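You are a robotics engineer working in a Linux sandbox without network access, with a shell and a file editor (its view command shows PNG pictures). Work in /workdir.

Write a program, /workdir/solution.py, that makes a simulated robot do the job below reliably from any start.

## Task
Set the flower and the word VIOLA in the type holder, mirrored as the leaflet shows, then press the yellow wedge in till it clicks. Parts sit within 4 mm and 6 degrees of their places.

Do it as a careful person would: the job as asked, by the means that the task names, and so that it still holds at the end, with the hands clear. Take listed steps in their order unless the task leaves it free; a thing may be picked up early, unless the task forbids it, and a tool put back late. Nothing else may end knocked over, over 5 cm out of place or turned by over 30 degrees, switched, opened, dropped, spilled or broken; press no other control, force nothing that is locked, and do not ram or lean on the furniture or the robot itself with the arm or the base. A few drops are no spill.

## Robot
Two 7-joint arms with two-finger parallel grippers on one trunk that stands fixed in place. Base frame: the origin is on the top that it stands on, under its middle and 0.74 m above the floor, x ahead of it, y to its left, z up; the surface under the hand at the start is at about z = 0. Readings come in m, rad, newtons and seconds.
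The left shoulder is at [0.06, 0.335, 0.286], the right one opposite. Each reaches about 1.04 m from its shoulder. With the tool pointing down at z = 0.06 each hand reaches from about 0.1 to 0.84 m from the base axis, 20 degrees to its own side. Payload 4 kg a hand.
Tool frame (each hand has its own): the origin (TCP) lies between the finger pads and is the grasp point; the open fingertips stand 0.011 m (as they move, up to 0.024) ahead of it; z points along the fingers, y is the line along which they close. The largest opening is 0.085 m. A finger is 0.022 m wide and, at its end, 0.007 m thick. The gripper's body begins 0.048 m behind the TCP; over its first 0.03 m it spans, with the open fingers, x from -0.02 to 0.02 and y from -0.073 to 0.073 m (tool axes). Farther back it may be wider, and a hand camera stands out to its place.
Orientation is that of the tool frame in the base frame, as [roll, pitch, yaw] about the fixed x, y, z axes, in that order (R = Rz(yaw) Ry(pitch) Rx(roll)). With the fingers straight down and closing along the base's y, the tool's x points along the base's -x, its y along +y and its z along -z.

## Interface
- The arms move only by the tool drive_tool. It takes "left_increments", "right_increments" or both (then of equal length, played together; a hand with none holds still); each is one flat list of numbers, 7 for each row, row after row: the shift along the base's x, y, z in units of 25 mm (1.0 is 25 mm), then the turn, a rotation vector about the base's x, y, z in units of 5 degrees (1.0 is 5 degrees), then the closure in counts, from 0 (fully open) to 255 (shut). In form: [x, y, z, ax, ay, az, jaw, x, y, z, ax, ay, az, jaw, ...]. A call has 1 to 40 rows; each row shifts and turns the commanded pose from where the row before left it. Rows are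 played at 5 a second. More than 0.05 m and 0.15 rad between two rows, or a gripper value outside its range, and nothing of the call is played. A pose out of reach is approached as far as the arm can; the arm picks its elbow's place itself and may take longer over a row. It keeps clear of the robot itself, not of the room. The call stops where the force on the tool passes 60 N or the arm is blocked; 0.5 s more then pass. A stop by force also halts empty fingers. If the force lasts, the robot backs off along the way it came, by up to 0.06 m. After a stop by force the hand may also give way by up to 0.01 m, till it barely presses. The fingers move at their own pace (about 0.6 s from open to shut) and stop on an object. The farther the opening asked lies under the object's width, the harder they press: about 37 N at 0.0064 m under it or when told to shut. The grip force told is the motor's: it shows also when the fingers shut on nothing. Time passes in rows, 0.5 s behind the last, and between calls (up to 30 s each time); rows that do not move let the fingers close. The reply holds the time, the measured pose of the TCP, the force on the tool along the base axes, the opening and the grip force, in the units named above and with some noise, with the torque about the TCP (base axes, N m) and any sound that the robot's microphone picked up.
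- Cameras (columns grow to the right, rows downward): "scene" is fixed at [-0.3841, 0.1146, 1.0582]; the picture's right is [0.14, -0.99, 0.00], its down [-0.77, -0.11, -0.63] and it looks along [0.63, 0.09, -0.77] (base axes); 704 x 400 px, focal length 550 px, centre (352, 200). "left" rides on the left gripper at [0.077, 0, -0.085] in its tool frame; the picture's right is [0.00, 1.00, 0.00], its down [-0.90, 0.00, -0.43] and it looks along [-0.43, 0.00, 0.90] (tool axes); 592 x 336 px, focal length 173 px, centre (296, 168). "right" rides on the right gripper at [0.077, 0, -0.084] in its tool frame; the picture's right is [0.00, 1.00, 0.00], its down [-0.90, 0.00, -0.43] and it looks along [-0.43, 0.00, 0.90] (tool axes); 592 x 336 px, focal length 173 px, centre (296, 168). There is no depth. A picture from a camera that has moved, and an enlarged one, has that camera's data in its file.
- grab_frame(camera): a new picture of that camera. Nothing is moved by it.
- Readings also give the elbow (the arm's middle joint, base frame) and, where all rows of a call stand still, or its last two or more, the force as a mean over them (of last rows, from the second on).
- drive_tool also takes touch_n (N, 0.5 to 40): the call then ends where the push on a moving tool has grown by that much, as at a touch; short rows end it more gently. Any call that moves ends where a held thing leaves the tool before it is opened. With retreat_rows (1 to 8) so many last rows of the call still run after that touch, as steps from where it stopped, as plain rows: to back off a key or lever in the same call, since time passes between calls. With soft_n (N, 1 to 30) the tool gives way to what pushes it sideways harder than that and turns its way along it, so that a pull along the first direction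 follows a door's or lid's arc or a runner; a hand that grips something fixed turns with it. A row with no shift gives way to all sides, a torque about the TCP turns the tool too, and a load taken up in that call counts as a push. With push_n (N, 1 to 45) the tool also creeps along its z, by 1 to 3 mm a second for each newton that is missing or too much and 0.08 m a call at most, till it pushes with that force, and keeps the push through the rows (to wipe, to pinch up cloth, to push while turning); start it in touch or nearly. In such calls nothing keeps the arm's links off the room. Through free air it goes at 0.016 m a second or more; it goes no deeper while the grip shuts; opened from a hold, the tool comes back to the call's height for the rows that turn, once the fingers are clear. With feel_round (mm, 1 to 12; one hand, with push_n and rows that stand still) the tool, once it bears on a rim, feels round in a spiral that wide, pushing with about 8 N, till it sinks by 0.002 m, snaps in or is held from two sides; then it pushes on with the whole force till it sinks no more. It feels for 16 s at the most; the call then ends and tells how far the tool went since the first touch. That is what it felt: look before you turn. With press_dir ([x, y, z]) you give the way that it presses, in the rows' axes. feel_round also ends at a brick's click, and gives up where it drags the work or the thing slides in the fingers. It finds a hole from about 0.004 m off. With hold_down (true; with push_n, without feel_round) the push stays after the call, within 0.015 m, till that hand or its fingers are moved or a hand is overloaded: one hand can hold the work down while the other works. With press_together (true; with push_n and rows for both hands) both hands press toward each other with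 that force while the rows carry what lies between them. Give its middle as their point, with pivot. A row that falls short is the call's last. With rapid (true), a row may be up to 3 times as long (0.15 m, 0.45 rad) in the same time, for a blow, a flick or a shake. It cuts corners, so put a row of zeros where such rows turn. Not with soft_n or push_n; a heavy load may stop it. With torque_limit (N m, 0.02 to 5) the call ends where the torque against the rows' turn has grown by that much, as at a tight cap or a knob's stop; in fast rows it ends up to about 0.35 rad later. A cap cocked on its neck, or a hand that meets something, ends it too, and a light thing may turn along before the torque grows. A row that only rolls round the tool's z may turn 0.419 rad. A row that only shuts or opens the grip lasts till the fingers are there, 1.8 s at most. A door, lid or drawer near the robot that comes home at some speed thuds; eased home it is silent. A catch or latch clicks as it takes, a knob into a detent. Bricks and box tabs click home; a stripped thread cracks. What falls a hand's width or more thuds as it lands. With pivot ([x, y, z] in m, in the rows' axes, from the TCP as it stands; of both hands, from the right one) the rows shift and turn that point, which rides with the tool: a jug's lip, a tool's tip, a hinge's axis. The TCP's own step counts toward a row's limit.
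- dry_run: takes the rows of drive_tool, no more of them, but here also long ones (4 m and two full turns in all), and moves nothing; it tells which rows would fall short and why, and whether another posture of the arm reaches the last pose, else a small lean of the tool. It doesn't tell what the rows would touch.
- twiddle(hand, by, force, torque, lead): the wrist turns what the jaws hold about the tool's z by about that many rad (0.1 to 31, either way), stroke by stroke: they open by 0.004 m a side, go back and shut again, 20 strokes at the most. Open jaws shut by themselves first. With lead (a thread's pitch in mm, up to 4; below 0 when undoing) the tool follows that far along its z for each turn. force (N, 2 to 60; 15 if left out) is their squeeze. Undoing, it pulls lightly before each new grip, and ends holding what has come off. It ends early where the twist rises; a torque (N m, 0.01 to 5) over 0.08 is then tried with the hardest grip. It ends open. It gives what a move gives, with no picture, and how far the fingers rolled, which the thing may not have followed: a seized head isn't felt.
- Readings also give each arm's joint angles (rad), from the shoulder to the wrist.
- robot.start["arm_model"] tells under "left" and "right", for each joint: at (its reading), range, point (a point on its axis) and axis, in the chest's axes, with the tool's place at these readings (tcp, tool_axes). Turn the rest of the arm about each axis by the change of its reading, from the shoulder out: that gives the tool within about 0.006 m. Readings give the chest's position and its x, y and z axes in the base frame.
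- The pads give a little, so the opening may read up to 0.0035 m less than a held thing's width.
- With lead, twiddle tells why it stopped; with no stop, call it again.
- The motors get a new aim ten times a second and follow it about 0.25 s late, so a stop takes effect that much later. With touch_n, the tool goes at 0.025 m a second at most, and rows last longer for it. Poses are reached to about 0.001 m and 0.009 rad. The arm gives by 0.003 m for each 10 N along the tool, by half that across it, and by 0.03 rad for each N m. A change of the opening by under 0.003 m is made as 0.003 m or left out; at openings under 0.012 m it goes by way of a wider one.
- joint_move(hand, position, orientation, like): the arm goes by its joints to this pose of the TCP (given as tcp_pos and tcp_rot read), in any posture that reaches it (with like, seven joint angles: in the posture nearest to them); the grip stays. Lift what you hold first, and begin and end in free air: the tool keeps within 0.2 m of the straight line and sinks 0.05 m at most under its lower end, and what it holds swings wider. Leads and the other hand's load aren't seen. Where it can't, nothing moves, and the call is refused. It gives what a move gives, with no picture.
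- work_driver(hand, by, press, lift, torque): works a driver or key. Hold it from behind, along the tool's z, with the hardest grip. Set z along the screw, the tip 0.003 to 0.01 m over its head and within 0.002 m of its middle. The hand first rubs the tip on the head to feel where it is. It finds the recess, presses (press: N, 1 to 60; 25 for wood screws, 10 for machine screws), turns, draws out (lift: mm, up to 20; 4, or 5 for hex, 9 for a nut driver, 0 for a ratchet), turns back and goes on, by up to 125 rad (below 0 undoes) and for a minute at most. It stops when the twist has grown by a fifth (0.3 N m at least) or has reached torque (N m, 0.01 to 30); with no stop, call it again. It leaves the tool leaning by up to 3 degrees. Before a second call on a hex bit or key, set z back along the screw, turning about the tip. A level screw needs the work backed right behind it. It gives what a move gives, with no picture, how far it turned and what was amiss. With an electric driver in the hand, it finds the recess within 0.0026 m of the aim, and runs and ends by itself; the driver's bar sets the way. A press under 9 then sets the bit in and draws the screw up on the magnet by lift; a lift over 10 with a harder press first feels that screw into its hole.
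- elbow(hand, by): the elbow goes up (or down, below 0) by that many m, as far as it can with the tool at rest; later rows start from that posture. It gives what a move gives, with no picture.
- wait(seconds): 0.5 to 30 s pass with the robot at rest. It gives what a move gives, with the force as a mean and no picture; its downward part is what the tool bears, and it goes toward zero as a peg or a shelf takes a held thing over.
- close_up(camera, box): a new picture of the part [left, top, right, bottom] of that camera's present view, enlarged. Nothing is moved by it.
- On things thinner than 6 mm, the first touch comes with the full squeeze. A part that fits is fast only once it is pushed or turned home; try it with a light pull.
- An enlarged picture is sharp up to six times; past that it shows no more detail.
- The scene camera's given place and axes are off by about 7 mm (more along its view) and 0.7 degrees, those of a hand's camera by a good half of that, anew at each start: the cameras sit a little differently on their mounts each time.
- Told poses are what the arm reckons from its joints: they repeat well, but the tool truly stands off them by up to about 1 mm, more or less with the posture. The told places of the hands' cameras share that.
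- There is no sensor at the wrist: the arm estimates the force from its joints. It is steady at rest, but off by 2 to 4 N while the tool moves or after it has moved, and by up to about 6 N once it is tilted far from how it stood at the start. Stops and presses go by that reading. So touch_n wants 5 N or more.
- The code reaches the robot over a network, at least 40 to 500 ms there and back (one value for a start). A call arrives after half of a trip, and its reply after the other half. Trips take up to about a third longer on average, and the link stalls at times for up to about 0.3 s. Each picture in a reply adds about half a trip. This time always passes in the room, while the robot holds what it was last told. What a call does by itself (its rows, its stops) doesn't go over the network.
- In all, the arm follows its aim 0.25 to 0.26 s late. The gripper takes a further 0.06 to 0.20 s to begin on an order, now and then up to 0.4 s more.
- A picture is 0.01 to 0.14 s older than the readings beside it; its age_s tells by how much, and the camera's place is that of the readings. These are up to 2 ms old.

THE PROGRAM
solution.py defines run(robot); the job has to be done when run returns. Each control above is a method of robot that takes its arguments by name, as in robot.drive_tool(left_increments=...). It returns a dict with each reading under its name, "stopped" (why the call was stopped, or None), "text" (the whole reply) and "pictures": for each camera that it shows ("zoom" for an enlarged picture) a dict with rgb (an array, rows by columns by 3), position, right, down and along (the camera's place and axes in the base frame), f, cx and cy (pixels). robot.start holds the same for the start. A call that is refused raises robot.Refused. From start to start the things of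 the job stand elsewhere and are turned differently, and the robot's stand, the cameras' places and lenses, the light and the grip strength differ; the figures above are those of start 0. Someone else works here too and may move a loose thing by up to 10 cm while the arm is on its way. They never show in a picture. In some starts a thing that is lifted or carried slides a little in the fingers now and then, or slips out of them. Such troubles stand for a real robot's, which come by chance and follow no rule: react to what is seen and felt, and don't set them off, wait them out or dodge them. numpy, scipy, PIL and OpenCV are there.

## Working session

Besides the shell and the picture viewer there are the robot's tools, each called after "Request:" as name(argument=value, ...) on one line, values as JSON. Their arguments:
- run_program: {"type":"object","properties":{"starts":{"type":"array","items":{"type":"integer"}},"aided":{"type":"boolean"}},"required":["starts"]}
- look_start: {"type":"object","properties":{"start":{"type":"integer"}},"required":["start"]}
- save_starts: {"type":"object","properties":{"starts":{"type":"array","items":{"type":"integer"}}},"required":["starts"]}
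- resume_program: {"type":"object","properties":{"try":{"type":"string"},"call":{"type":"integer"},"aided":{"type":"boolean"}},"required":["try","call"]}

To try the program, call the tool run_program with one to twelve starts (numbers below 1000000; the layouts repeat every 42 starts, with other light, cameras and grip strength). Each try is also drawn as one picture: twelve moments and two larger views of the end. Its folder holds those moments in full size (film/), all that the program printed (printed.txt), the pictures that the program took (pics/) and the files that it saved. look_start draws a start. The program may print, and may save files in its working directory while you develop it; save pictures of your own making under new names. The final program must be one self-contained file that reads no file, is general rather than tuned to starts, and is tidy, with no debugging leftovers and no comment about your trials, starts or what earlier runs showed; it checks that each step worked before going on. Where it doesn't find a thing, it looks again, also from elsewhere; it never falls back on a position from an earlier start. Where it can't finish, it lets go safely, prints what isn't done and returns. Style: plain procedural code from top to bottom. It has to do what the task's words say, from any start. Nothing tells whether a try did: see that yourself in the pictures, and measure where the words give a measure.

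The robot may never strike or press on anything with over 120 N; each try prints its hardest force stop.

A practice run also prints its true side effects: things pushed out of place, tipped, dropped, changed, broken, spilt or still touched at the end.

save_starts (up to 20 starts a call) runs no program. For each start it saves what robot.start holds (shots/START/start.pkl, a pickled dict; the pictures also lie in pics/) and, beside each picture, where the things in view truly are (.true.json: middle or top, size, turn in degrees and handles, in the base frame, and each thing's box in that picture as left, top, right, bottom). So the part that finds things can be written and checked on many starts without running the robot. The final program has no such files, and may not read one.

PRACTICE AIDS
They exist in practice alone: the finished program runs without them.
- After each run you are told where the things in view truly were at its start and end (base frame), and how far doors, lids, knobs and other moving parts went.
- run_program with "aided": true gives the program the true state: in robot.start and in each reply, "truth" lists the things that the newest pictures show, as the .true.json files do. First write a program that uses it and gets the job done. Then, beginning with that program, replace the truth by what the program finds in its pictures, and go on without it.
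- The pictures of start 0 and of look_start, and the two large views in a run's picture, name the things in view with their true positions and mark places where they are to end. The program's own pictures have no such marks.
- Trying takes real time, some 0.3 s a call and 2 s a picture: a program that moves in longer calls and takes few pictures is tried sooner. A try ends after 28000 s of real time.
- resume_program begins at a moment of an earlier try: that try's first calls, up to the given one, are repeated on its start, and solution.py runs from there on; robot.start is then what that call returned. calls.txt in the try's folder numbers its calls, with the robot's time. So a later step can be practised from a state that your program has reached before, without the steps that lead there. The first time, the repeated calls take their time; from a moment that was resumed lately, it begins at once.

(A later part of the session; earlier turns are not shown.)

```bash
cd /workdir && ls src && wc -l src/*.py && cat src/a_head.py src/b_arm.py
```

```text
a_head.py
b_arm.py
c_cam.py
d_room.py
e_parts.py
f_holder.py
g_search.py
h_plan.py
i_work.py
x_survey.py
z_dev.py
  138 src/a_head.py
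  220 src/b_arm.py
  119 src/c_cam.py
   54 src/d_room.py
  135 src/e_parts.py
   65 src/f_holder.py
  112 src/g_search.py
  149 src/h_plan.py
  250 src/i_work.py
   15 src/x_survey.py
   49 src/z_dev.py
 1306 total
"""Sets the flower and the word VIOLA in the type holder, mirrored, and locks the line with the wedge.

The hand cameras are calibrated on their own finger pads and survey the table. Then one part after
the other is taken, measured in the hand, lowered into the channel and slid up to its neighbour.
A part that cannot go there in one move (it lies on its side, as the wedge does, or no grip suits
both places) is first set down on a free spot of the table and taken again.

Poses are 4 x 4 matrices and lengths are in metres. The holder's x points to its white dot and its
y to the top of the letters. A part's frame lies in the middle of its body and, once the part is
set, has the holder's axes.
"""
from functools import lru_cache
from itertools import product
from types import SimpleNamespace

import cv2
import numpy as np
from scipy import ndimage
from scipy.spatial import ConvexHull
from scipy.spatial.transform import Rotation

MM, DEG = 0.001, np.pi / 180
UP = np.array([0.0, 0.0, 1.0])

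# The parts: the line from the white dot on, the sizes (with the spare letters), the raised faces.
LINE = ('flower', 'V', 'I', 'O', 'L', 'A', 'wedge')
WIDTHS = {'flower': 22, 'V': 21, 'I': 12, 'O': 23, 'L': 17, 'A': 21.5, 'T': 19, 'F': 16}
HALF = {name: np.array([width / 2, 14, 12]) * MM for name, width in WIDTHS.items()}
HALF['wedge'] = np.array([8, 14, 15]) * MM
REVERSIBLE = ('I', 'O', 'wedge')
RELIEF, STROKE = 3 * MM, 3.5 * MM
FACES = {
    'flower': [[(5.6 * np.sin(a) + 1.2 * np.sin(b), 5.6 * np.cos(a) + 1.2 * np.cos(b))
                for b in np.arange(5) * 90 * DEG] + [(0, 0)] for a in np.arange(5) * 72 * DEG],
    'V': [[(-6.3, 9), (0, -9.2), (6.3, 9)]],
    'I': [[(0, -9), (0, 9)]],
    'O': [[(7.7 * np.cos(a), 8.65 * np.sin(a)) for a in np.arange(17) * 22.5 * DEG]],
    'L': [[(4.7, 9), (4.7, -8.6), (-5, -8.6)]],
    'A': [[(-6.5, -9), (0, 9.2), (6.5, -9)], [(-4, -4.1), (4, -4.1)]],
    'T': [[(-6, 8.6), (6, 8.6)], [(0, 8.6), (0, -9)]],
    'F': [[(4.2, -9), (4.2, 8.6), (-4.6, 8.6)], [(4.2, 0), (-2.3, 0)]],
    'wedge': [],
}

# The holder: the channel's floor, the top of its walls, the face of its brass stop.
FLOOR, RIM, STOP = 16 * MM, 27 * MM, 67 * MM

# The robot. Balls (x, y, z, radius in the tool frame) wrap the gripper; a finger's y counts from its pad.
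HANDS = ('left', 'right')
OPEN, TIP, PAD = 85.1 * MM, 23.5 * MM, 11 * MM
FINGER_BALLS = np.array([(x, y, z, r) for x in (-7, 0, 7) for y, z, r in ((3.5, 19, 5), (5, 11, 6), (6, 2, 7))]
                        + [(0, 6, -10, 13), (0, 13, -24, 17), (0, 22, -48, 21), (0, 30, -73, 22)]) * MM
BODY_BALLS = np.array([(0, 0, -72, 32), (81, 0, -99, 20), (55, 0, -115, 12), (-40, 0, -100, 26), (56, 22, -150, 26),
                       (56, -22, -150, 26)] + [(0, 0, z, 42) for z in (-115, -150, -190, -230, -270)]) * MM
PARK = np.array([0, -0.3, 0, 1.2, 0, 1.7, 0])
LOOKOUTS = np.array([[0, -0.1, 0, 1.35, 0, 1.9, 0], [0.7, -0.1, 0, 1.7, 0, 1.7, 0], [-0.5, -0.2, 0, 1.7, 0, 1.8, 0],
                     [0.5, 0.1, 0, 1.6, 0, 2.0, 1.5], [0.3, -0.2, 0, 1.9, 0, 1.6, -1.5]])
MOUNT = np.array([[0, -0.9026, -0.4305, 0.077], [1, 0, 0, 0], [0, -0.4305, 0.9026, -0.085], [0, 0, 0, 1]])

# Handling: the height of the look before each descent, the play of the open jaws, the gap left when lowering a block.
HOVER, PLAY, STANDOFF = 80 * MM, 9 * MM, 3 * MM

# The map of the room, and the heights of what stands in it.
CELL, CORNER, CELLS = 0.01, np.array([-1.0, -1.5]), (240, 300)
LOW_THINGS, TALL_THINGS = 0.066, 0.28

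# What a pixel can show, and how well that (columns) suits what should be there (rows).
TABLE, WOOD, RED, YELLOW, OTHER = range(5)
WARM = (WOOD, RED, YELLOW)
LIKENESS = np.array([[1, 0, -1, 0, 0.5], [0, 1, -0.5, 0, 0.5], [0, 0, 2, 0, 0.5], [0, 0.5, -1, 1, 0.5]])

JOB = SimpleNamespace()


class Trouble(Exception):
    """The job cannot go on."""


# ---------------------------------------------------------------- geometry

def about(axis, angle):
    """Rotation matrices about the x, y or z axis (0, 1, 2), for one angle or an array of them."""
    cos, sin = np.cos(angle), np.sin(angle)
    matrix = np.zeros(np.shape(angle) + (3, 3))
    i, j = (axis + 1) % 3, (axis + 2) % 3
    matrix[..., axis, axis], matrix[..., i, i], matrix[..., j, j] = 1, cos, cos
    matrix[..., i, j], matrix[..., j, i] = -sin, sin
    return matrix


def pose_of(rotation=np.eye(3), position=(0, 0, 0)):
    pose = np.zeros(np.broadcast_shapes(np.shape(rotation)[:-2], np.shape(position)[:-1]) + (4, 4))
    pose[..., :3, :3], pose[..., :3, 3], pose[..., 3, 3] = rotation, position, 1
    return pose


def twist(offset):
    """The pose of a shift and a rotation vector, given as six numbers."""
    return pose_of(Rotation.from_rotvec(offset[3:]).as_matrix(), offset[:3])


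def shifted(pose, shift):
    return pose_of(pose[:3, :3], pose[:3, 3] + shift)


def apply(pose, points):
    return points @ pose[..., :3, :3].swapaxes(-1, -2) + pose[..., None, :3, 3]


def between(first, second):
    """The second pose as seen from the first."""
    return np.linalg.inv(first) @ second


def apart(first, second):
    """The distance and the angle between two poses."""
    change = between(first, second)
    return np.linalg.norm(change[:3, 3]), Rotation.from_matrix(change[:3, :3]).magnitude()


def grid(*axes):
    return np.stack(np.meshgrid(*axes, indexing='ij'), -1)


def solid(pose, half, rounding=0.0):
    """A box with rounded edges; with a half size of zero across, it is a rod or a ball."""
    return np.linalg.inv(pose), np.array(half, float), rounding


def gaps_to(solids, points):
    """The distance from each point to the nearest of the solids."""
    nearest = np.full(points.shape[:-1], np.inf)
    for inverse, half, rounding in solids:
        outside = np.maximum(np.abs(apply(inverse, points)) - half, 0)
        nearest = np.minimum(nearest, np.linalg.norm(outside, axis=-1) - rounding)
    return nearest


# ---------------------------------------------------------------- the arms

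def read_arm(model, chest):
    """An arm's joints as they lie when it points straight up, their senses and their ranges."""
    points, axes = np.vstack([model['point'], model['tcp']]), np.array(model['axis'], float)
    for i in range(7):
        back = Rotation.from_rotvec(-axes[i] * model['at'][i]).as_matrix()
        points[i + 1:] = (points[i + 1:] - points[i]) @ back.T + points[i]
        axes[i + 1:] = axes[i + 1:] @ back.T
    return SimpleNamespace(points=points + chest, sense=np.sign(axes.sum(1)), range=np.array(model['range']))


def link_frames(hand, joints):
    """For each posture, the frames of the seven joints and of the tool."""
    arm = JOB.arms[hand]
    angles = np.atleast_2d(joints) * arm.sense
    rotation, position, frames = np.eye(3), arm.points[0], []
    for i in range(7):
        rotation = rotation @ about(1 if i % 2 else 2, angles[:, i])
        frames.append(pose_of(rotation, position))
        position = position + rotation @ (arm.points[i + 1] - arm.points[i])
    return np.stack(frames + [pose_of(rotation @ about(2, np.pi), position)], 1)


def settle(hand, joints, goal):
    """Bend each posture as little as is needed to put the tool at the goal; also tells which got there."""
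    for _ in range(3):
        frames = link_frames(hand, joints)
        axes = np.stack([frames[:, i, :3, 1 if i % 2 else 2] for i in range(7)], 1) * JOB.arms[hand].sense[:, None]
        slopes = np.concatenate([np.cross(axes, frames[:, 7:, :3, 3] - frames[:, :7, :3, 3]), 0.3 * axes], 2)
        turn = 0.5 * np.cross(frames[:, 7, :3, :3], goal[:3, :3], axis=-2).sum(-1)
        miss = np.concatenate([goal[:3, 3] - frames[:, 7, :3, 3], 0.3 * turn], 1)
        square = slopes.transpose(0, 2, 1) @ slopes + 1e-4 * np.eye(6)
        joints = joints + (slopes @ np.linalg.solve(square, miss[..., None]))[..., 0]
    return joints, np.linalg.norm(miss, axis=1) < 3 * MM


def joint_room(hand, joints):
    """How far each posture is from the nearest end of a joint."""
    ends = JOB.arms[hand].range
    return np.minimum(joints - ends[:, 0], ends[:, 1] - joints).min(1)


def ball_joint_angles(rotation, side):
    """The turns about z, y and z that make up each rotation, with the middle one to the given side."""
    return np.column_stack([np.arctan2(side * rotation[:, 1, 2], side * rotation[:, 0, 2]),
                            side * np.arccos(np.clip(rotation[:, 2, 2], -1, 1)),
                            np.arctan2(side * rotation[:, 2, 1], -side * rotation[:, 2, 0])])


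def postures(hand, goal):
    """The postures that put the tool at the goal, with the elbow swung round in steps."""
    arm = JOB.arms[hand]
    upper, fore, last = np.diff(arm.points[1::2, 2])
    span = goal[:3, 3] - last * goal[:3, 2] - [*arm.points[0, :2], arm.points[1, 2]]
    reach = np.linalg.norm(span)
    if not upper - fore < reach < upper + fore - 0.01:
        return np.zeros((0, 7))
    bend = np.arccos((reach ** 2 - upper ** 2 - fore ** 2) / (2 * upper * fore))
    lift = np.arctan2(fore * np.sin(bend), upper + fore * np.cos(bend))
    shoulder = (about(2, np.arctan2(span[1], span[0])) @ about(1, np.arccos(span[2] / reach))
                @ about(2, np.arange(-84, 85, 12) * DEG) @ about(1, -lift))
    wrist = (shoulder @ about(1, bend)).transpose(0, 2, 1) @ goal[:3, :3] @ about(2, np.pi)
    joints = np.vstack([np.column_stack([ball_joint_angles(shoulder, a), np.full(len(shoulder), bend),
                                         ball_joint_angles(wrist, b)]) for a, b in product((1, -1), (1, -1))])
    joints, there = settle(hand, joints * arm.sense, goal)
    return joints[there & (joint_room(hand, joints) > 0.04)]


def tool_balls(gap):
    fingers = FINGER_BALLS + [0, gap / 2, 0, 0]
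    return np.vstack([fingers, fingers * [1, -1, 1, 1], BODY_BALLS])


def rod(start, end, radius):
    along = np.subtract(end, start)
    rotation = Rotation.align_vectors([along], [UP])[0].as_matrix()
    return solid(pose_of(rotation, start + along / 2), (0, 0, np.linalg.norm(along) / 2), radius)


def robot_solids(other, joints):
    """What an arm has to keep clear of: the mast, both arm bases and the other arm in this posture."""
    solids = [rod((0, 0, 0), (0, 0, 0.05), 0.047), solid(pose_of(position=(-0.02, 0, 0.097)), (0.09, 0.026, 0.009)),
              rod((-0.005, 0, 0.1), (-0.2, 0, 1), 0.02)]
    for arm in JOB.arms.values():
        shoulder = np.array([*arm.points[0, :2], arm.points[1, 2]])
        solids += [rod(shoulder * [1, 1, 0], shoulder, 0.048), solid(pose_of(position=shoulder), (0, 0, 0), 0.07)]
    corners = link_frames(other, joints)[0, 1::2, :3, 3]
    return solids + [rod(*corners[i:i + 2], radius) for i, radius in enumerate((0.07, 0.07, 0.1))]


def on_map(layer, points):
    cells = np.clip(((points[..., :2] - CORNER) / CELL).astype(int), 0, np.array(CELLS) - 1)
    return layer[cells[..., 0], cells[..., 1]]


def clearance(hand, joints, gap, floor, robot):
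    """For each posture, the room left round the arm beyond the safety margins; below 0 it is not safe."""
    frames, balls = link_frames(hand, joints), tool_balls(gap)
    shoulder, elbow, wrist = (frames[:, i, None, :3, 3] for i in (1, 3, 5))
    steps = np.linspace(0.25, 1, 4)[:, None]
    tool = apply(frames[:, 7], balls[:, :3])
    centres = np.concatenate([shoulder + (elbow - shoulder) * steps[1:], elbow + (wrist - elbow) * steps, tool], 1)
    radii = np.concatenate([[0.065, 0.07, 0.09, 0.07, 0.06, 0.055, 0.06], balls[:, 3]])
    heights = centres[..., 2] - radii
    upper_arm = [solid(frames[:, 2], (0, 0, 0.21), 0.05)]
    return np.min([(gaps_to(robot, centres) - radii).min(1) - 0.006,
                   (gaps_to(upper_arm, tool) - balls[:, 3]).min(1) - 0.006,
                   (on_map(JOB.to_wall, centres) - radii).min(1) - 0.01,
                   np.maximum(on_map(JOB.to_tall, centres) - radii, heights - TALL_THINGS).min(1) - 0.005,
                   np.where(heights.min(1) > floor, 1, -1)], 0)


def route(hand, goal):
    """Postures to pass through on the way to a goal posture, or None."""
    def room(joints):
        return clearance(hand, joints, gap_of(hand), LOW_THINGS, robot)

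    def free(first, last):
        way = room(np.linspace(first, last, int(np.abs(last - first).max() / 0.04) + 2))
        return way.min() >= min(way[0], 0) - 3 * MM

    start, robot = joints_of(hand), robot_solids(other_hand(hand), joints_of(other_hand(hand)))
    if free(start, goal):
        return [goal]
    middle, random = (start + goal) / 2, np.random.default_rng(0)
    vias = middle + random.uniform(0, 0.9, (600, 1)) * (PARK - middle + random.normal(0, 0.7, (600, 7)))
    vias = vias[(joint_room(hand, vias) > 0.1) & (room(vias) > 0.02)]
    firsts, lasts = [], []
    for via in vias[np.argsort(np.linalg.norm(vias - start, axis=1) + np.linalg.norm(vias - goal, axis=1))]:
        from_start, to_goal = free(start, via), free(via, goal)
        if from_start and to_goal:
            return [via, goal]
        firsts, lasts = firsts + [via] * int(from_start), lasts + [via] * int(to_goal)
    return next(([first, last, goal] for first, last in product(firsts[:15], lasts[:15]) if free(first, last)), None)


# ---------------------------------------------------------------- moving

def other_hand(hand):
    return HANDS[1 - HANDS.index(hand)]


def joints_of(hand):
    return np.array(JOB.reading[hand + '_joint angles'])


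def gap_of(hand):
    return JOB.reading[hand + '_finger_gap']


def tool_pose(hand):
    return pose_of(Rotation.from_euler('xyz', JOB.reading[hand + '_tcp_rot']).as_matrix(), JOB.reading[hand + '_tcp_pos'])


def note_move(hand, reply, goal):
    """Keep the readings after a move, and the pose that the next rows start from; tells how far the goal still is."""
    JOB.reading = reply
    JOB.clicked |= 'snap' in reply['text'] or 'heard: click' in reply['text']
    miss = apart(tool_pose(hand), goal)[0]
    JOB.aims[hand] = tool_pose(hand) if reply['stopped'] or miss > 4 * MM else goal
    return miss


def rows_to(hand, goal, step):
    """The rows of drive_tool for a straight move to the goal."""
    now = JOB.aims[hand]
    shift, turn = goal[:3, 3] - now[:3, 3], Rotation.from_matrix(goal[:3, :3] @ now[:3, :3].T).as_rotvec()
    count = int(max(min(np.linalg.norm(shift) / step, 35), np.linalg.norm(turn) / 0.1)) + 1
    return np.r_[shift / count / 0.025, turn / count / (5 * DEG), JOB.closure[hand]].tolist() * count


def drive(hand, goal, step=0.02, **options):
    """Move the tool straight to the goal; tells how far from it the tool stopped."""
    return note_move(hand, JOB.robot.drive_tool(**{hand + '_increments': rows_to(hand, goal, step)}, **options), goal)


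def in_reach(hand, goal):
    return 'fall short' not in JOB.robot.dry_run(**{hand + '_increments': rows_to(hand, goal, 0.02)})['text']


def set_jaws(hand, gap):
    closure = round(255 * (1 - gap / OPEN))
    if closure != JOB.closure[hand]:
        JOB.closure[hand] = closure
        note_move(hand, JOB.robot.drive_tool(**{hand + '_increments': [0, 0, 0, 0, 0, 0, closure]}), JOB.aims[hand])


def travel(hand, goal):
    """Take the arm to a goal posture, in hops short enough to stay on the checked way."""
    if np.abs(joints_of(hand) - goal).max() < 0.03:
        return True
    way = route(hand, goal)
    for via in way or []:
        start = joints_of(hand)
        hops = int(np.abs(via - start)[:6].max() / 1.0) + 1
        for joints in np.linspace(start, via, hops + 1)[1:]:
            pose = link_frames(hand, joints)[0, 7]
            try:
                reply = JOB.robot.joint_move(hand=hand, position=pose[:3, 3].tolist(), like=joints.tolist(),
                                             orientation=Rotation.from_matrix(pose[:3, :3]).as_euler('xyz').tolist())
            except JOB.robot.Refused:
                return False
            if note_move(hand, reply, pose) > 0.01 or reply['stopped']:
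                return False
    return way is not None


def rise(hand, height):
    """Lift the tool straight up until it is at least so high."""
    now = JOB.aims[hand]
    if now[2, 3] < height - 2 * MM:
        drive(hand, shifted(now, (height - now[2, 3]) * UP))


def park(hand):
    rise(hand, 0.1)
    return np.abs(joints_of(hand) - PARK).max() < 0.25 or travel(hand, PARK)
```

```bash
cd /workdir && cat src/c_cam.py src/d_room.py src/e_parts.py
```

```text
# ---------------------------------------------------------------- the cameras

def look(hand, box=None):
    """A picture of a hand's camera, whole or enlarged, with the poses of the camera and of the tool."""
    if box is None:
        picture = JOB.robot.grab_frame(camera=hand)['pictures'][hand]
    else:
        picture = JOB.robot.close_up(camera=hand, box=[round(float(edge)) for edge in box])['pictures']['zoom']
    axes = np.column_stack([picture['right'], picture['down'], picture['along']])
    tool = pose_of(Rotation.from_matrix(axes @ MOUNT[:3, :3].T).as_matrix(), JOB.reading[hand + '_tcp_pos'])
    return SimpleNamespace(hand=hand, rgb=picture['rgb'], tool=tool, pose=tool @ JOB.mounts[hand], f=picture['f'],
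                           centre=np.array([picture['cx'], picture['cy']]))


def look_at(hand, point, width):
    """A picture enlarged so that it spans about this width at the point."""
    lens = JOB.robot.start['pictures'][hand]
    size = np.array(lens['rgb'].shape[1::-1])
    seen = apply(np.linalg.inv(tool_pose(hand) @ JOB.mounts[hand]), point)[0]
    half = size / 2 * np.clip(lens['f'] * width * np.linalg.norm(seen) / seen[2] ** 2 / size[0], 1 / 6, 1)
    middle = np.clip([lens['cx'], lens['cy']] + lens['f'] * seen[:2] / seen[2], half, size - half)
    return look(hand, [*(middle - half), *(middle + half)])


def project(view, points):
    seen = (points - view.pose[:3, 3]) @ view.pose[:3, :3]
    return view.centre + view.f * seen[..., :2] / np.maximum(seen[..., 2:], 1e-3)


def on_plane(view, pixel, point, normal=UP):
    """Where the ray through a pixel meets the plane through a point."""
    eye, ray = view.pose[:3, 3], view.pose[:3, :3] @ np.append(pixel - view.centre, view.f)
    return eye + ray * ((point - eye) @ normal) / (ray @ normal)


def pixel_size(view, point):
    return (point - view.pose[:3, 3]) @ view.pose[:3, 2] / view.f


def sample(image, pixels):
    """The image's values at these pixels, and 0 outside it."""
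    values = [ndimage.map_coordinates(layer, [pixels[..., 1] - 0.5, pixels[..., 0] - 0.5], order=1)
              for layer in np.atleast_3d(np.float32(image)).transpose(2, 0, 1)]
    return np.stack(values, -1) if image.ndim == 3 else values[0]


def pieces(start, end, count):
    """An edge cut into short pieces, without its very ends."""
    points = start + np.subtract(end, start) * np.linspace(0.14, 0.86, count + 1)[:, None]
    return np.stack([points[:-1], points[1:]], 1)


def normals_of(ends):
    along = ends[..., 1, :] - ends[..., 0, :]
    return along[..., ::-1] * [-1, 1] / (np.linalg.norm(along, axis=-1, keepdims=True) + 1e-9)


def best_on_edges(view, edges, poses, blur):
    """Of many poses, the one that lays the edges best on the picture's."""
    grey = cv2.GaussianBlur(np.sqrt(np.float32(view.rgb).mean(2)), (0, 0), blur)
    slopes = np.dstack([cv2.Sobel(grey, -1, 1, 0), cv2.Sobel(grey, -1, 0, 1)]) * blur
    ends = project(view, apply(poses, edges.reshape(-1, 3))).reshape(len(poses), -1, 2, 2)
    across = np.abs((sample(slopes, ends.mean(2)) * normals_of(ends)).sum(2))
    return poses[np.minimum(across, 3).sum(1).argmax()]


def find_edges(view, ends, reach):
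    """For each piece of an edge, the strongest edge of the picture beside it, and how clear that is."""
    normals, across = normals_of(ends), np.arange(-reach - 2.5, reach + 2.6, 0.5)
    pixels = np.linspace(ends[:, 0], ends[:, 1], 12, axis=1)[:, :, None] + normals[:, None, None] * across[:, None]
    inside = ((pixels > 1) & (pixels < np.array(view.rgb.shape[1::-1]) - 1)).all((1, 2, 3))
    profile = sample(np.sqrt(np.float32(view.rgb)), pixels).mean(1)
    slope = np.linalg.norm(ndimage.gaussian_filter1d(profile, 2, axis=1, order=1), axis=2)
    peak = slope[:, 5:-5].argmax(1) + 5
    before, top, after = (slope[np.arange(len(ends)), peak + i] for i in (-1, 0, 1))
    clear = inside & (top >= before) & (top >= after) & (top > 0.04)
    offset = across[peak] + np.where(clear, 0.25 * (before - after) / (before - 2 * top + after - 1e-9), 0)
    return ends.mean(1) + normals * offset[:, None], normals, clear * np.minimum(top / 0.2, 1), inside


def fit_edges(view, edges, pose, spread, reach):
    """Move a pose, within its spread (shift and turn, own axes), till the edges lie on the picture's.

    The edges are sought up to reach (pixels) away. Also tells what share of those in view were found.
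    """
    offset, middles, spread = np.zeros(6), edges.mean(1), np.maximum(spread, 1e-6)
    for reach in np.geomspace(max(reach, 2), 2, 5):
        found, normals, clear, inside = find_edges(view, project(view, apply(pose @ twist(offset), edges)), reach)
        for _ in range(3):
            trials = pose @ np.array([twist(offset + change) for change in 1e-5 * np.eye(7, 6, -1)])
            misses = ((project(view, apply(trials, middles)) - found) * normals).sum(2)
            miss, slopes = misses[0], (misses[1:] - misses[0]) / 1e-5
            weights = 4 * clear / (1 + (miss / (0.3 * reach)) ** 2)
            offset -= np.linalg.solve(slopes * weights @ slopes.T + np.diag(spread ** -2),
                                      slopes @ (weights * miss) + offset / spread ** 2)
    return pose @ twist(offset), ((clear > 0) & (np.abs(miss) < 1.2)).sum() / max(inside.sum(), 1)


def pad_edges():
    """The edges of the open finger pads and of the palm, in the tool frame."""
    edges = [((11, 44.6, -25.4), (11, 44.6, 9.1), 5), ((11, 49.85, -25.4), (11, 49.85, 9.1), 5),
             ((11, 44.6, -25.4), (11, 49.85, -25.4), 1), ((11, 44.6, 9.06), (11, 49.85, 9.06), 1),
             ((-9.95, 42.6, -25.4), (-9.95, 42.6, 7), 5), ((-8, 42.6, 11.17), (8, 42.6, 11.17), 2),
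             ((9.21, 9, -47.21), (9.21, 14.5, -47.21), 2)]
    one_side = np.concatenate([pieces(*edge) for edge in edges]) * MM
    return np.concatenate([one_side, one_side * [1, -1, 1]])


def calibrate(hand):
    """Find how a camera truly sits on its mount, from where it sees the open fingers."""
    view = look(hand, (160, 182, 432, 336))
    edges, steps = apply(np.linalg.inv(MOUNT), pad_edges()), np.arange(-12, 12.1, 0.8) * MM
    rough = best_on_edges(view, edges, view.pose @ pose_of(position=grid(steps, steps, steps).reshape(-1, 3)), 2)
    pose, share = fit_edges(view, edges, rough, np.array([4, 4, 4, 7, 7, 7]) * MM, 5)
    if share > 0.7:
        JOB.mounts[hand] = MOUNT @ between(pose, view.pose)
    return share > 0.7


# ---------------------------------------------------------------- colours and the room

def chroma(view):
    """For each pixel, the logarithms of red over green and of green over blue."""
    logs = np.log(cv2.GaussianBlur(np.float32(view.rgb), (0, 0), 0.7) + 6)
    return logs[..., :2] - logs[..., 1:]


def learn_tint(view):
    """Take the table's colour in this camera from the stretch in front of the robot."""
    spots = grid(np.linspace(0.15, 0.4, 30), np.linspace(-0.25, 0.25, 50), [0])
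    JOB.tints[view.hand] = np.median(sample(chroma(view), project(view, spots)).reshape(-1, 2), 0)


def materials(view):
    """For each pixel, what it shows, going by its colour beside the table's."""
    if not hasattr(view, 'materials'):
        red, yellow = (chroma(view) - JOB.tints[view.hand]).transpose(2, 0, 1)
        warm = (red + yellow > 0.5) & (view.rgb.max(2) > 20)
        view.materials = np.select([warm & (red - yellow > 0.7), warm & (yellow > 0.56), warm, np.hypot(red, yellow) < 0.16],
                                   [RED, YELLOW, WOOD, TABLE], OTHER)
    return view.materials


def disc(radius):
    return cv2.getStructuringElement(cv2.MORPH_ELLIPSE, (2 * radius + 1, 2 * radius + 1))


def bare_table(view):
    """The wide stretches of table in a picture."""
    table = cv2.morphologyEx(np.uint8((materials(view) == TABLE) & (view.rgb[..., 1] > 30)), cv2.MORPH_OPEN, disc(2))
    _, labels, stats, _ = cv2.connectedComponentsWithStats(table)
    return table * (stats[labels, cv2.CC_STAT_AREA] > 5000)


def map_room(views):
    """Map how far each spot is from the table's edges, the walls, tall things and things of any kind.

    The table's edge nearest to the robot is open; the others count as walls. Wide patches where no
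    view shows the table count as tall things.
    """
    cells = grid(*(CORNER[i] + (np.arange(CELLS[i]) + 0.5) * CELL for i in (0, 1)), [0])[:, :, 0]
    bare = np.any([sample(bare_table(view), project(view, cells)) > 0.5 for view in views], 0)
    corners = cv2.boxPoints(cv2.minAreaRect(np.float32(cells[bare][:, :2])))
    normals = normals_of(np.stack([corners, np.roll(corners, -1, 0)], 1))
    normals *= np.sign(((corners.mean(0) - corners) * normals).sum(1))[:, None]
    inside = ((cells[:, :, None, :2] - corners) * normals).sum(3)
    JOB.to_edge = inside.min(2)
    JOB.to_wall = np.delete(inside, on_map(inside, np.zeros(3)).argmin(), 2).min(2)
    feet = [solid(pose_of(position=arm.points[0] * [1, 1, 0]), (0, 0, 0), 0.12) for arm in JOB.arms.values()]
    hidden = np.uint8(~bare & (JOB.to_edge > 0) & (gaps_to(feet + [solid(pose_of(), (0, 0, 0), 0.12)], cells) > 0))
    tall = hidden & cv2.dilate(cv2.erode(hidden, disc(5)), disc(8))
    JOB.to_tall = ndimage.distance_transform_edt(tall == 0) * CELL
    JOB.to_thing = ndimage.distance_transform_edt(bare) * CELL
# ---------------------------------------------------------------- recognising the parts

@lru_cache(maxsize=None)
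def model_of(name):
    """A part's corners, faces and edges, and the outlines of its raised face."""
    x, y, z = HALF[name]
    rings = [(5 * MM, 12.4 * MM, -z), (x, y, -8 * MM), (x, y, z)] if name == 'wedge' else [(x, y, -z), (x, y, z)]
    rings = np.array(rings)[:, None] * [(1, 1, 1), (-1, 1, 1), (-1, -1, 1), (1, -1, 1)]
    ends = [(ring[i - 1], ring[i]) for ring in rings for i in range(4)] + list(zip(*(
        some.reshape(-1, 3) for some in (rings[:-1], rings[1:]))))
    face = np.zeros((300, 300), np.uint8)
    for stroke in FACES[name]:
        cv2.polylines(face, [np.int32(np.array(stroke) * 10 + 150)], False, 1, round(STROKE / MM * 10))
    outlines = [(cv2.approxPolyDP(outline, 2, True)[:, 0] - 150) * 0.1 * MM
                for outline in cv2.findContours(face, cv2.RETR_LIST, cv2.CHAIN_APPROX_NONE)[0]]
    relief = [[np.column_stack([outline, np.full(len(outline), z + height)]) for outline in outlines]
              for height in (RELIEF / 3, RELIEF)]
    corners = rings.reshape(-1, 3)
    return SimpleNamespace(corners=corners, faces=ConvexHull(corners).equations, relief=relief,
                           points=np.vstack([corners, *relief[1]]),
                           edges=np.concatenate([pieces(a, b, int(np.linalg.norm(b - a) / (7 * MM)) + 1) for a, b in ends]))


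def height_of(name, rotation):
    """How far a part's middle lies above its lowest point."""
    return -(model_of(name).points @ rotation[2]).min()


def part_solid(name, pose):
    relief = 0 if name == 'wedge' else RELIEF / 2
    return solid(pose @ pose_of(position=relief * UP), HALF[name] + relief * UP)


def sketch(canvas, view, name, pose):
    """Draw the materials that a part would show."""
    def pixels(points):
        return np.int32((project(view, apply(pose, points)) - 0.5) * 16)

    model = model_of(name)
    body = [([cv2.convexHull(pixels(model.corners))], YELLOW if name == 'wedge' else WOOD)]
    relief = [([pixels(outline) for outline in layer], RED) for layer in model.relief if layer]
    face_in_view = between(pose, view.pose)[2, 3] > HALF[name][2]
    for outlines, material in body + relief if face_in_view else relief + body:
        cv2.fillPoly(canvas, outlines, material, shift=4)
    return canvas


def known_parts():
    """The parts whose places are known, loose or set."""
    return [*JOB.places.items(), *((name, JOB.holder @ pose) for name, pose in JOB.set.items())]


def sketch_known(canvas, view):
    """Draw the brass stop and the known parts, the nearest last."""
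    if JOB.holder is not None:
        brass = apply(JOB.holder, grid((STOP, 80 * MM), (-15 * MM, 15 * MM), (FLOOR, RIM)).reshape(-1, 3))
        cv2.fillPoly(canvas, [cv2.convexHull(np.int32(project(view, brass)))], YELLOW)
    for name, pose in sorted(known_parts(), key=lambda part: -apart(view.pose, part[1])[0]):
        if between(view.pose, pose)[2, 3] > 0.04:
            sketch(canvas, view, name, pose)
    return canvas


def matches(view, point, guesses, reach, grain):
    """Shift each guess (name, pose) across the line of sight till its colours suit the picture best.

    Gives (score, name, pose), the best first. What the known parts explain is no gain to a guess.
    """
    eye, margin = view.pose[:3, 3], int(reach / grain)
    rotation = Rotation.align_vectors([point - eye], [view.pose[:3, 2]])[0].as_matrix() @ view.pose[:3, :3]
    size = 2 * (int(0.028 / grain) + margin)
    patch = SimpleNamespace(pose=pose_of(rotation, eye), f=np.linalg.norm(point - eye) / grain, centre=np.full(2, size / 2))
    steps = (np.arange(size) + 0.5 - size / 2) * grain
    pixels = project(view, point + grid(steps, steps)[..., ::-1] @ rotation[:, :2].T) - 0.5
    seen = ndimage.map_coordinates(materials(view), [pixels[..., 1], pixels[..., 0]], order=0, cval=OTHER)
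    behind = sketch_known(np.zeros((size, size), np.uint8), patch)
    gains = np.float32(LIKENESS[1:, seen] - LIKENESS[behind, seen]).transpose(1, 2, 0) * grain ** 2
    found = []
    for name, pose in guesses:
        drawn = sketch(np.zeros_like(behind), patch, name, pose)[margin:size - margin, margin:size - margin]
        scores = cv2.matchTemplate(gains, np.eye(4, 3, -1, np.float32)[drawn], cv2.TM_CCORR)
        _, score, _, place = cv2.minMaxLoc(scores)
        found.append((score, name, shifted(pose, rotation[:, :2] @ (np.array(place) - margin) * grain)))
    return sorted(found, key=lambda match: -match[0])


def agreement(view, name, pose):
    """The share of a part's body, and of its raised face, that shows the right colour; the lesser of the two."""
    drawn, seen = sketch(np.zeros(view.rgb.shape[:2], np.uint8), view, name, pose), materials(view)
    return min(np.mean(seen[drawn == material] == material) for material in (WOOD, RED, YELLOW)
               if (drawn == material).sum() > 0.05 * np.count_nonzero(drawn)) if drawn.any() else 0


def in_sight(view, points, solids):
    """Which of the points are hidden neither by the solids nor by the known parts or the fingers."""
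    gap = gap_of(view.hand)
    solids = solids + [part_solid(*part) for part in known_parts()]
    solids += [solid(view.tool @ pose_of(position=(0, side * (gap / 2 + 8 * MM), 4 * MM)), (PAD, 7 * MM, 19 * MM))
               for side in (-1, 1)]
    solids += [solid(view.tool @ pose_of(position=(0, 0, -0.07)), (0.02, gap / 2 + 0.04, 0.055))]
    rays = view.pose[:3, 3] - points
    rays /= np.linalg.norm(rays, axis=1, keepdims=True)
    return gaps_to(solids, points[:, None] + rays[:, None] * np.arange(1, 110, 2)[:, None] * MM).min(1) > 0


def fit_part(view, name, pose, spread):
    """Lay those of a part's edges that the camera can see on the picture's."""
    model = model_of(name)
    middles = model.edges.mean(1)
    nudged = middles + 1e-3 * (between(pose, view.pose)[:3, 3] - middles)
    outside = (nudged @ model.faces[:, :3].T + model.faces[:, 3]).max(1) > 0.01 * MM
    edges = model.edges[outside & in_sight(view, apply(pose, middles), holder_solids())]
    if len(edges) < 4:
        return pose, 0
    return fit_edges(view, edges, pose, spread, 1.5 * MM / pixel_size(view, pose[:3, 3]))


def recognise(view, point, kinds, support):
    """Which of the kinds (name, resting turn) lies near the point at this height, and how: (score, name, pose)."""
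    def resting(name, rotation, through):
        return pose_of(rotation, on_plane(view, project(view, through), (support + height_of(name, rotation)) * UP))

    guesses = [(name, resting(name, rotation, point)) for name, rest in kinds
               for rotation in about(2, np.arange(0, 360, 10) * DEG) @ rest]
    best = []
    for _, name, pose in matches(view, point, guesses, 12 * MM, 0.7 * MM):
        if len(best) < 5 and all(name != old or apart(pose, where)[1] > 25 * DEG for old, where in best):
            best.append((name, resting(name, pose[:3, :3], pose[:3, 3])))
    fitted = []
    for name, pose in best:
        upward = np.abs(pose[2, :3])
        pose, share = fit_part(view, name, pose, np.r_[3 * MM * (1 - upward), 0.1 * upward])
        score = matches(view, best[0][1][:3, 3], [(name, pose)], 0, 0.25 * MM)[0][0]
        fitted.append((score * (1 + 0.1 * share), name, pose))
    return max(fitted, key=lambda fit: fit[0])
```

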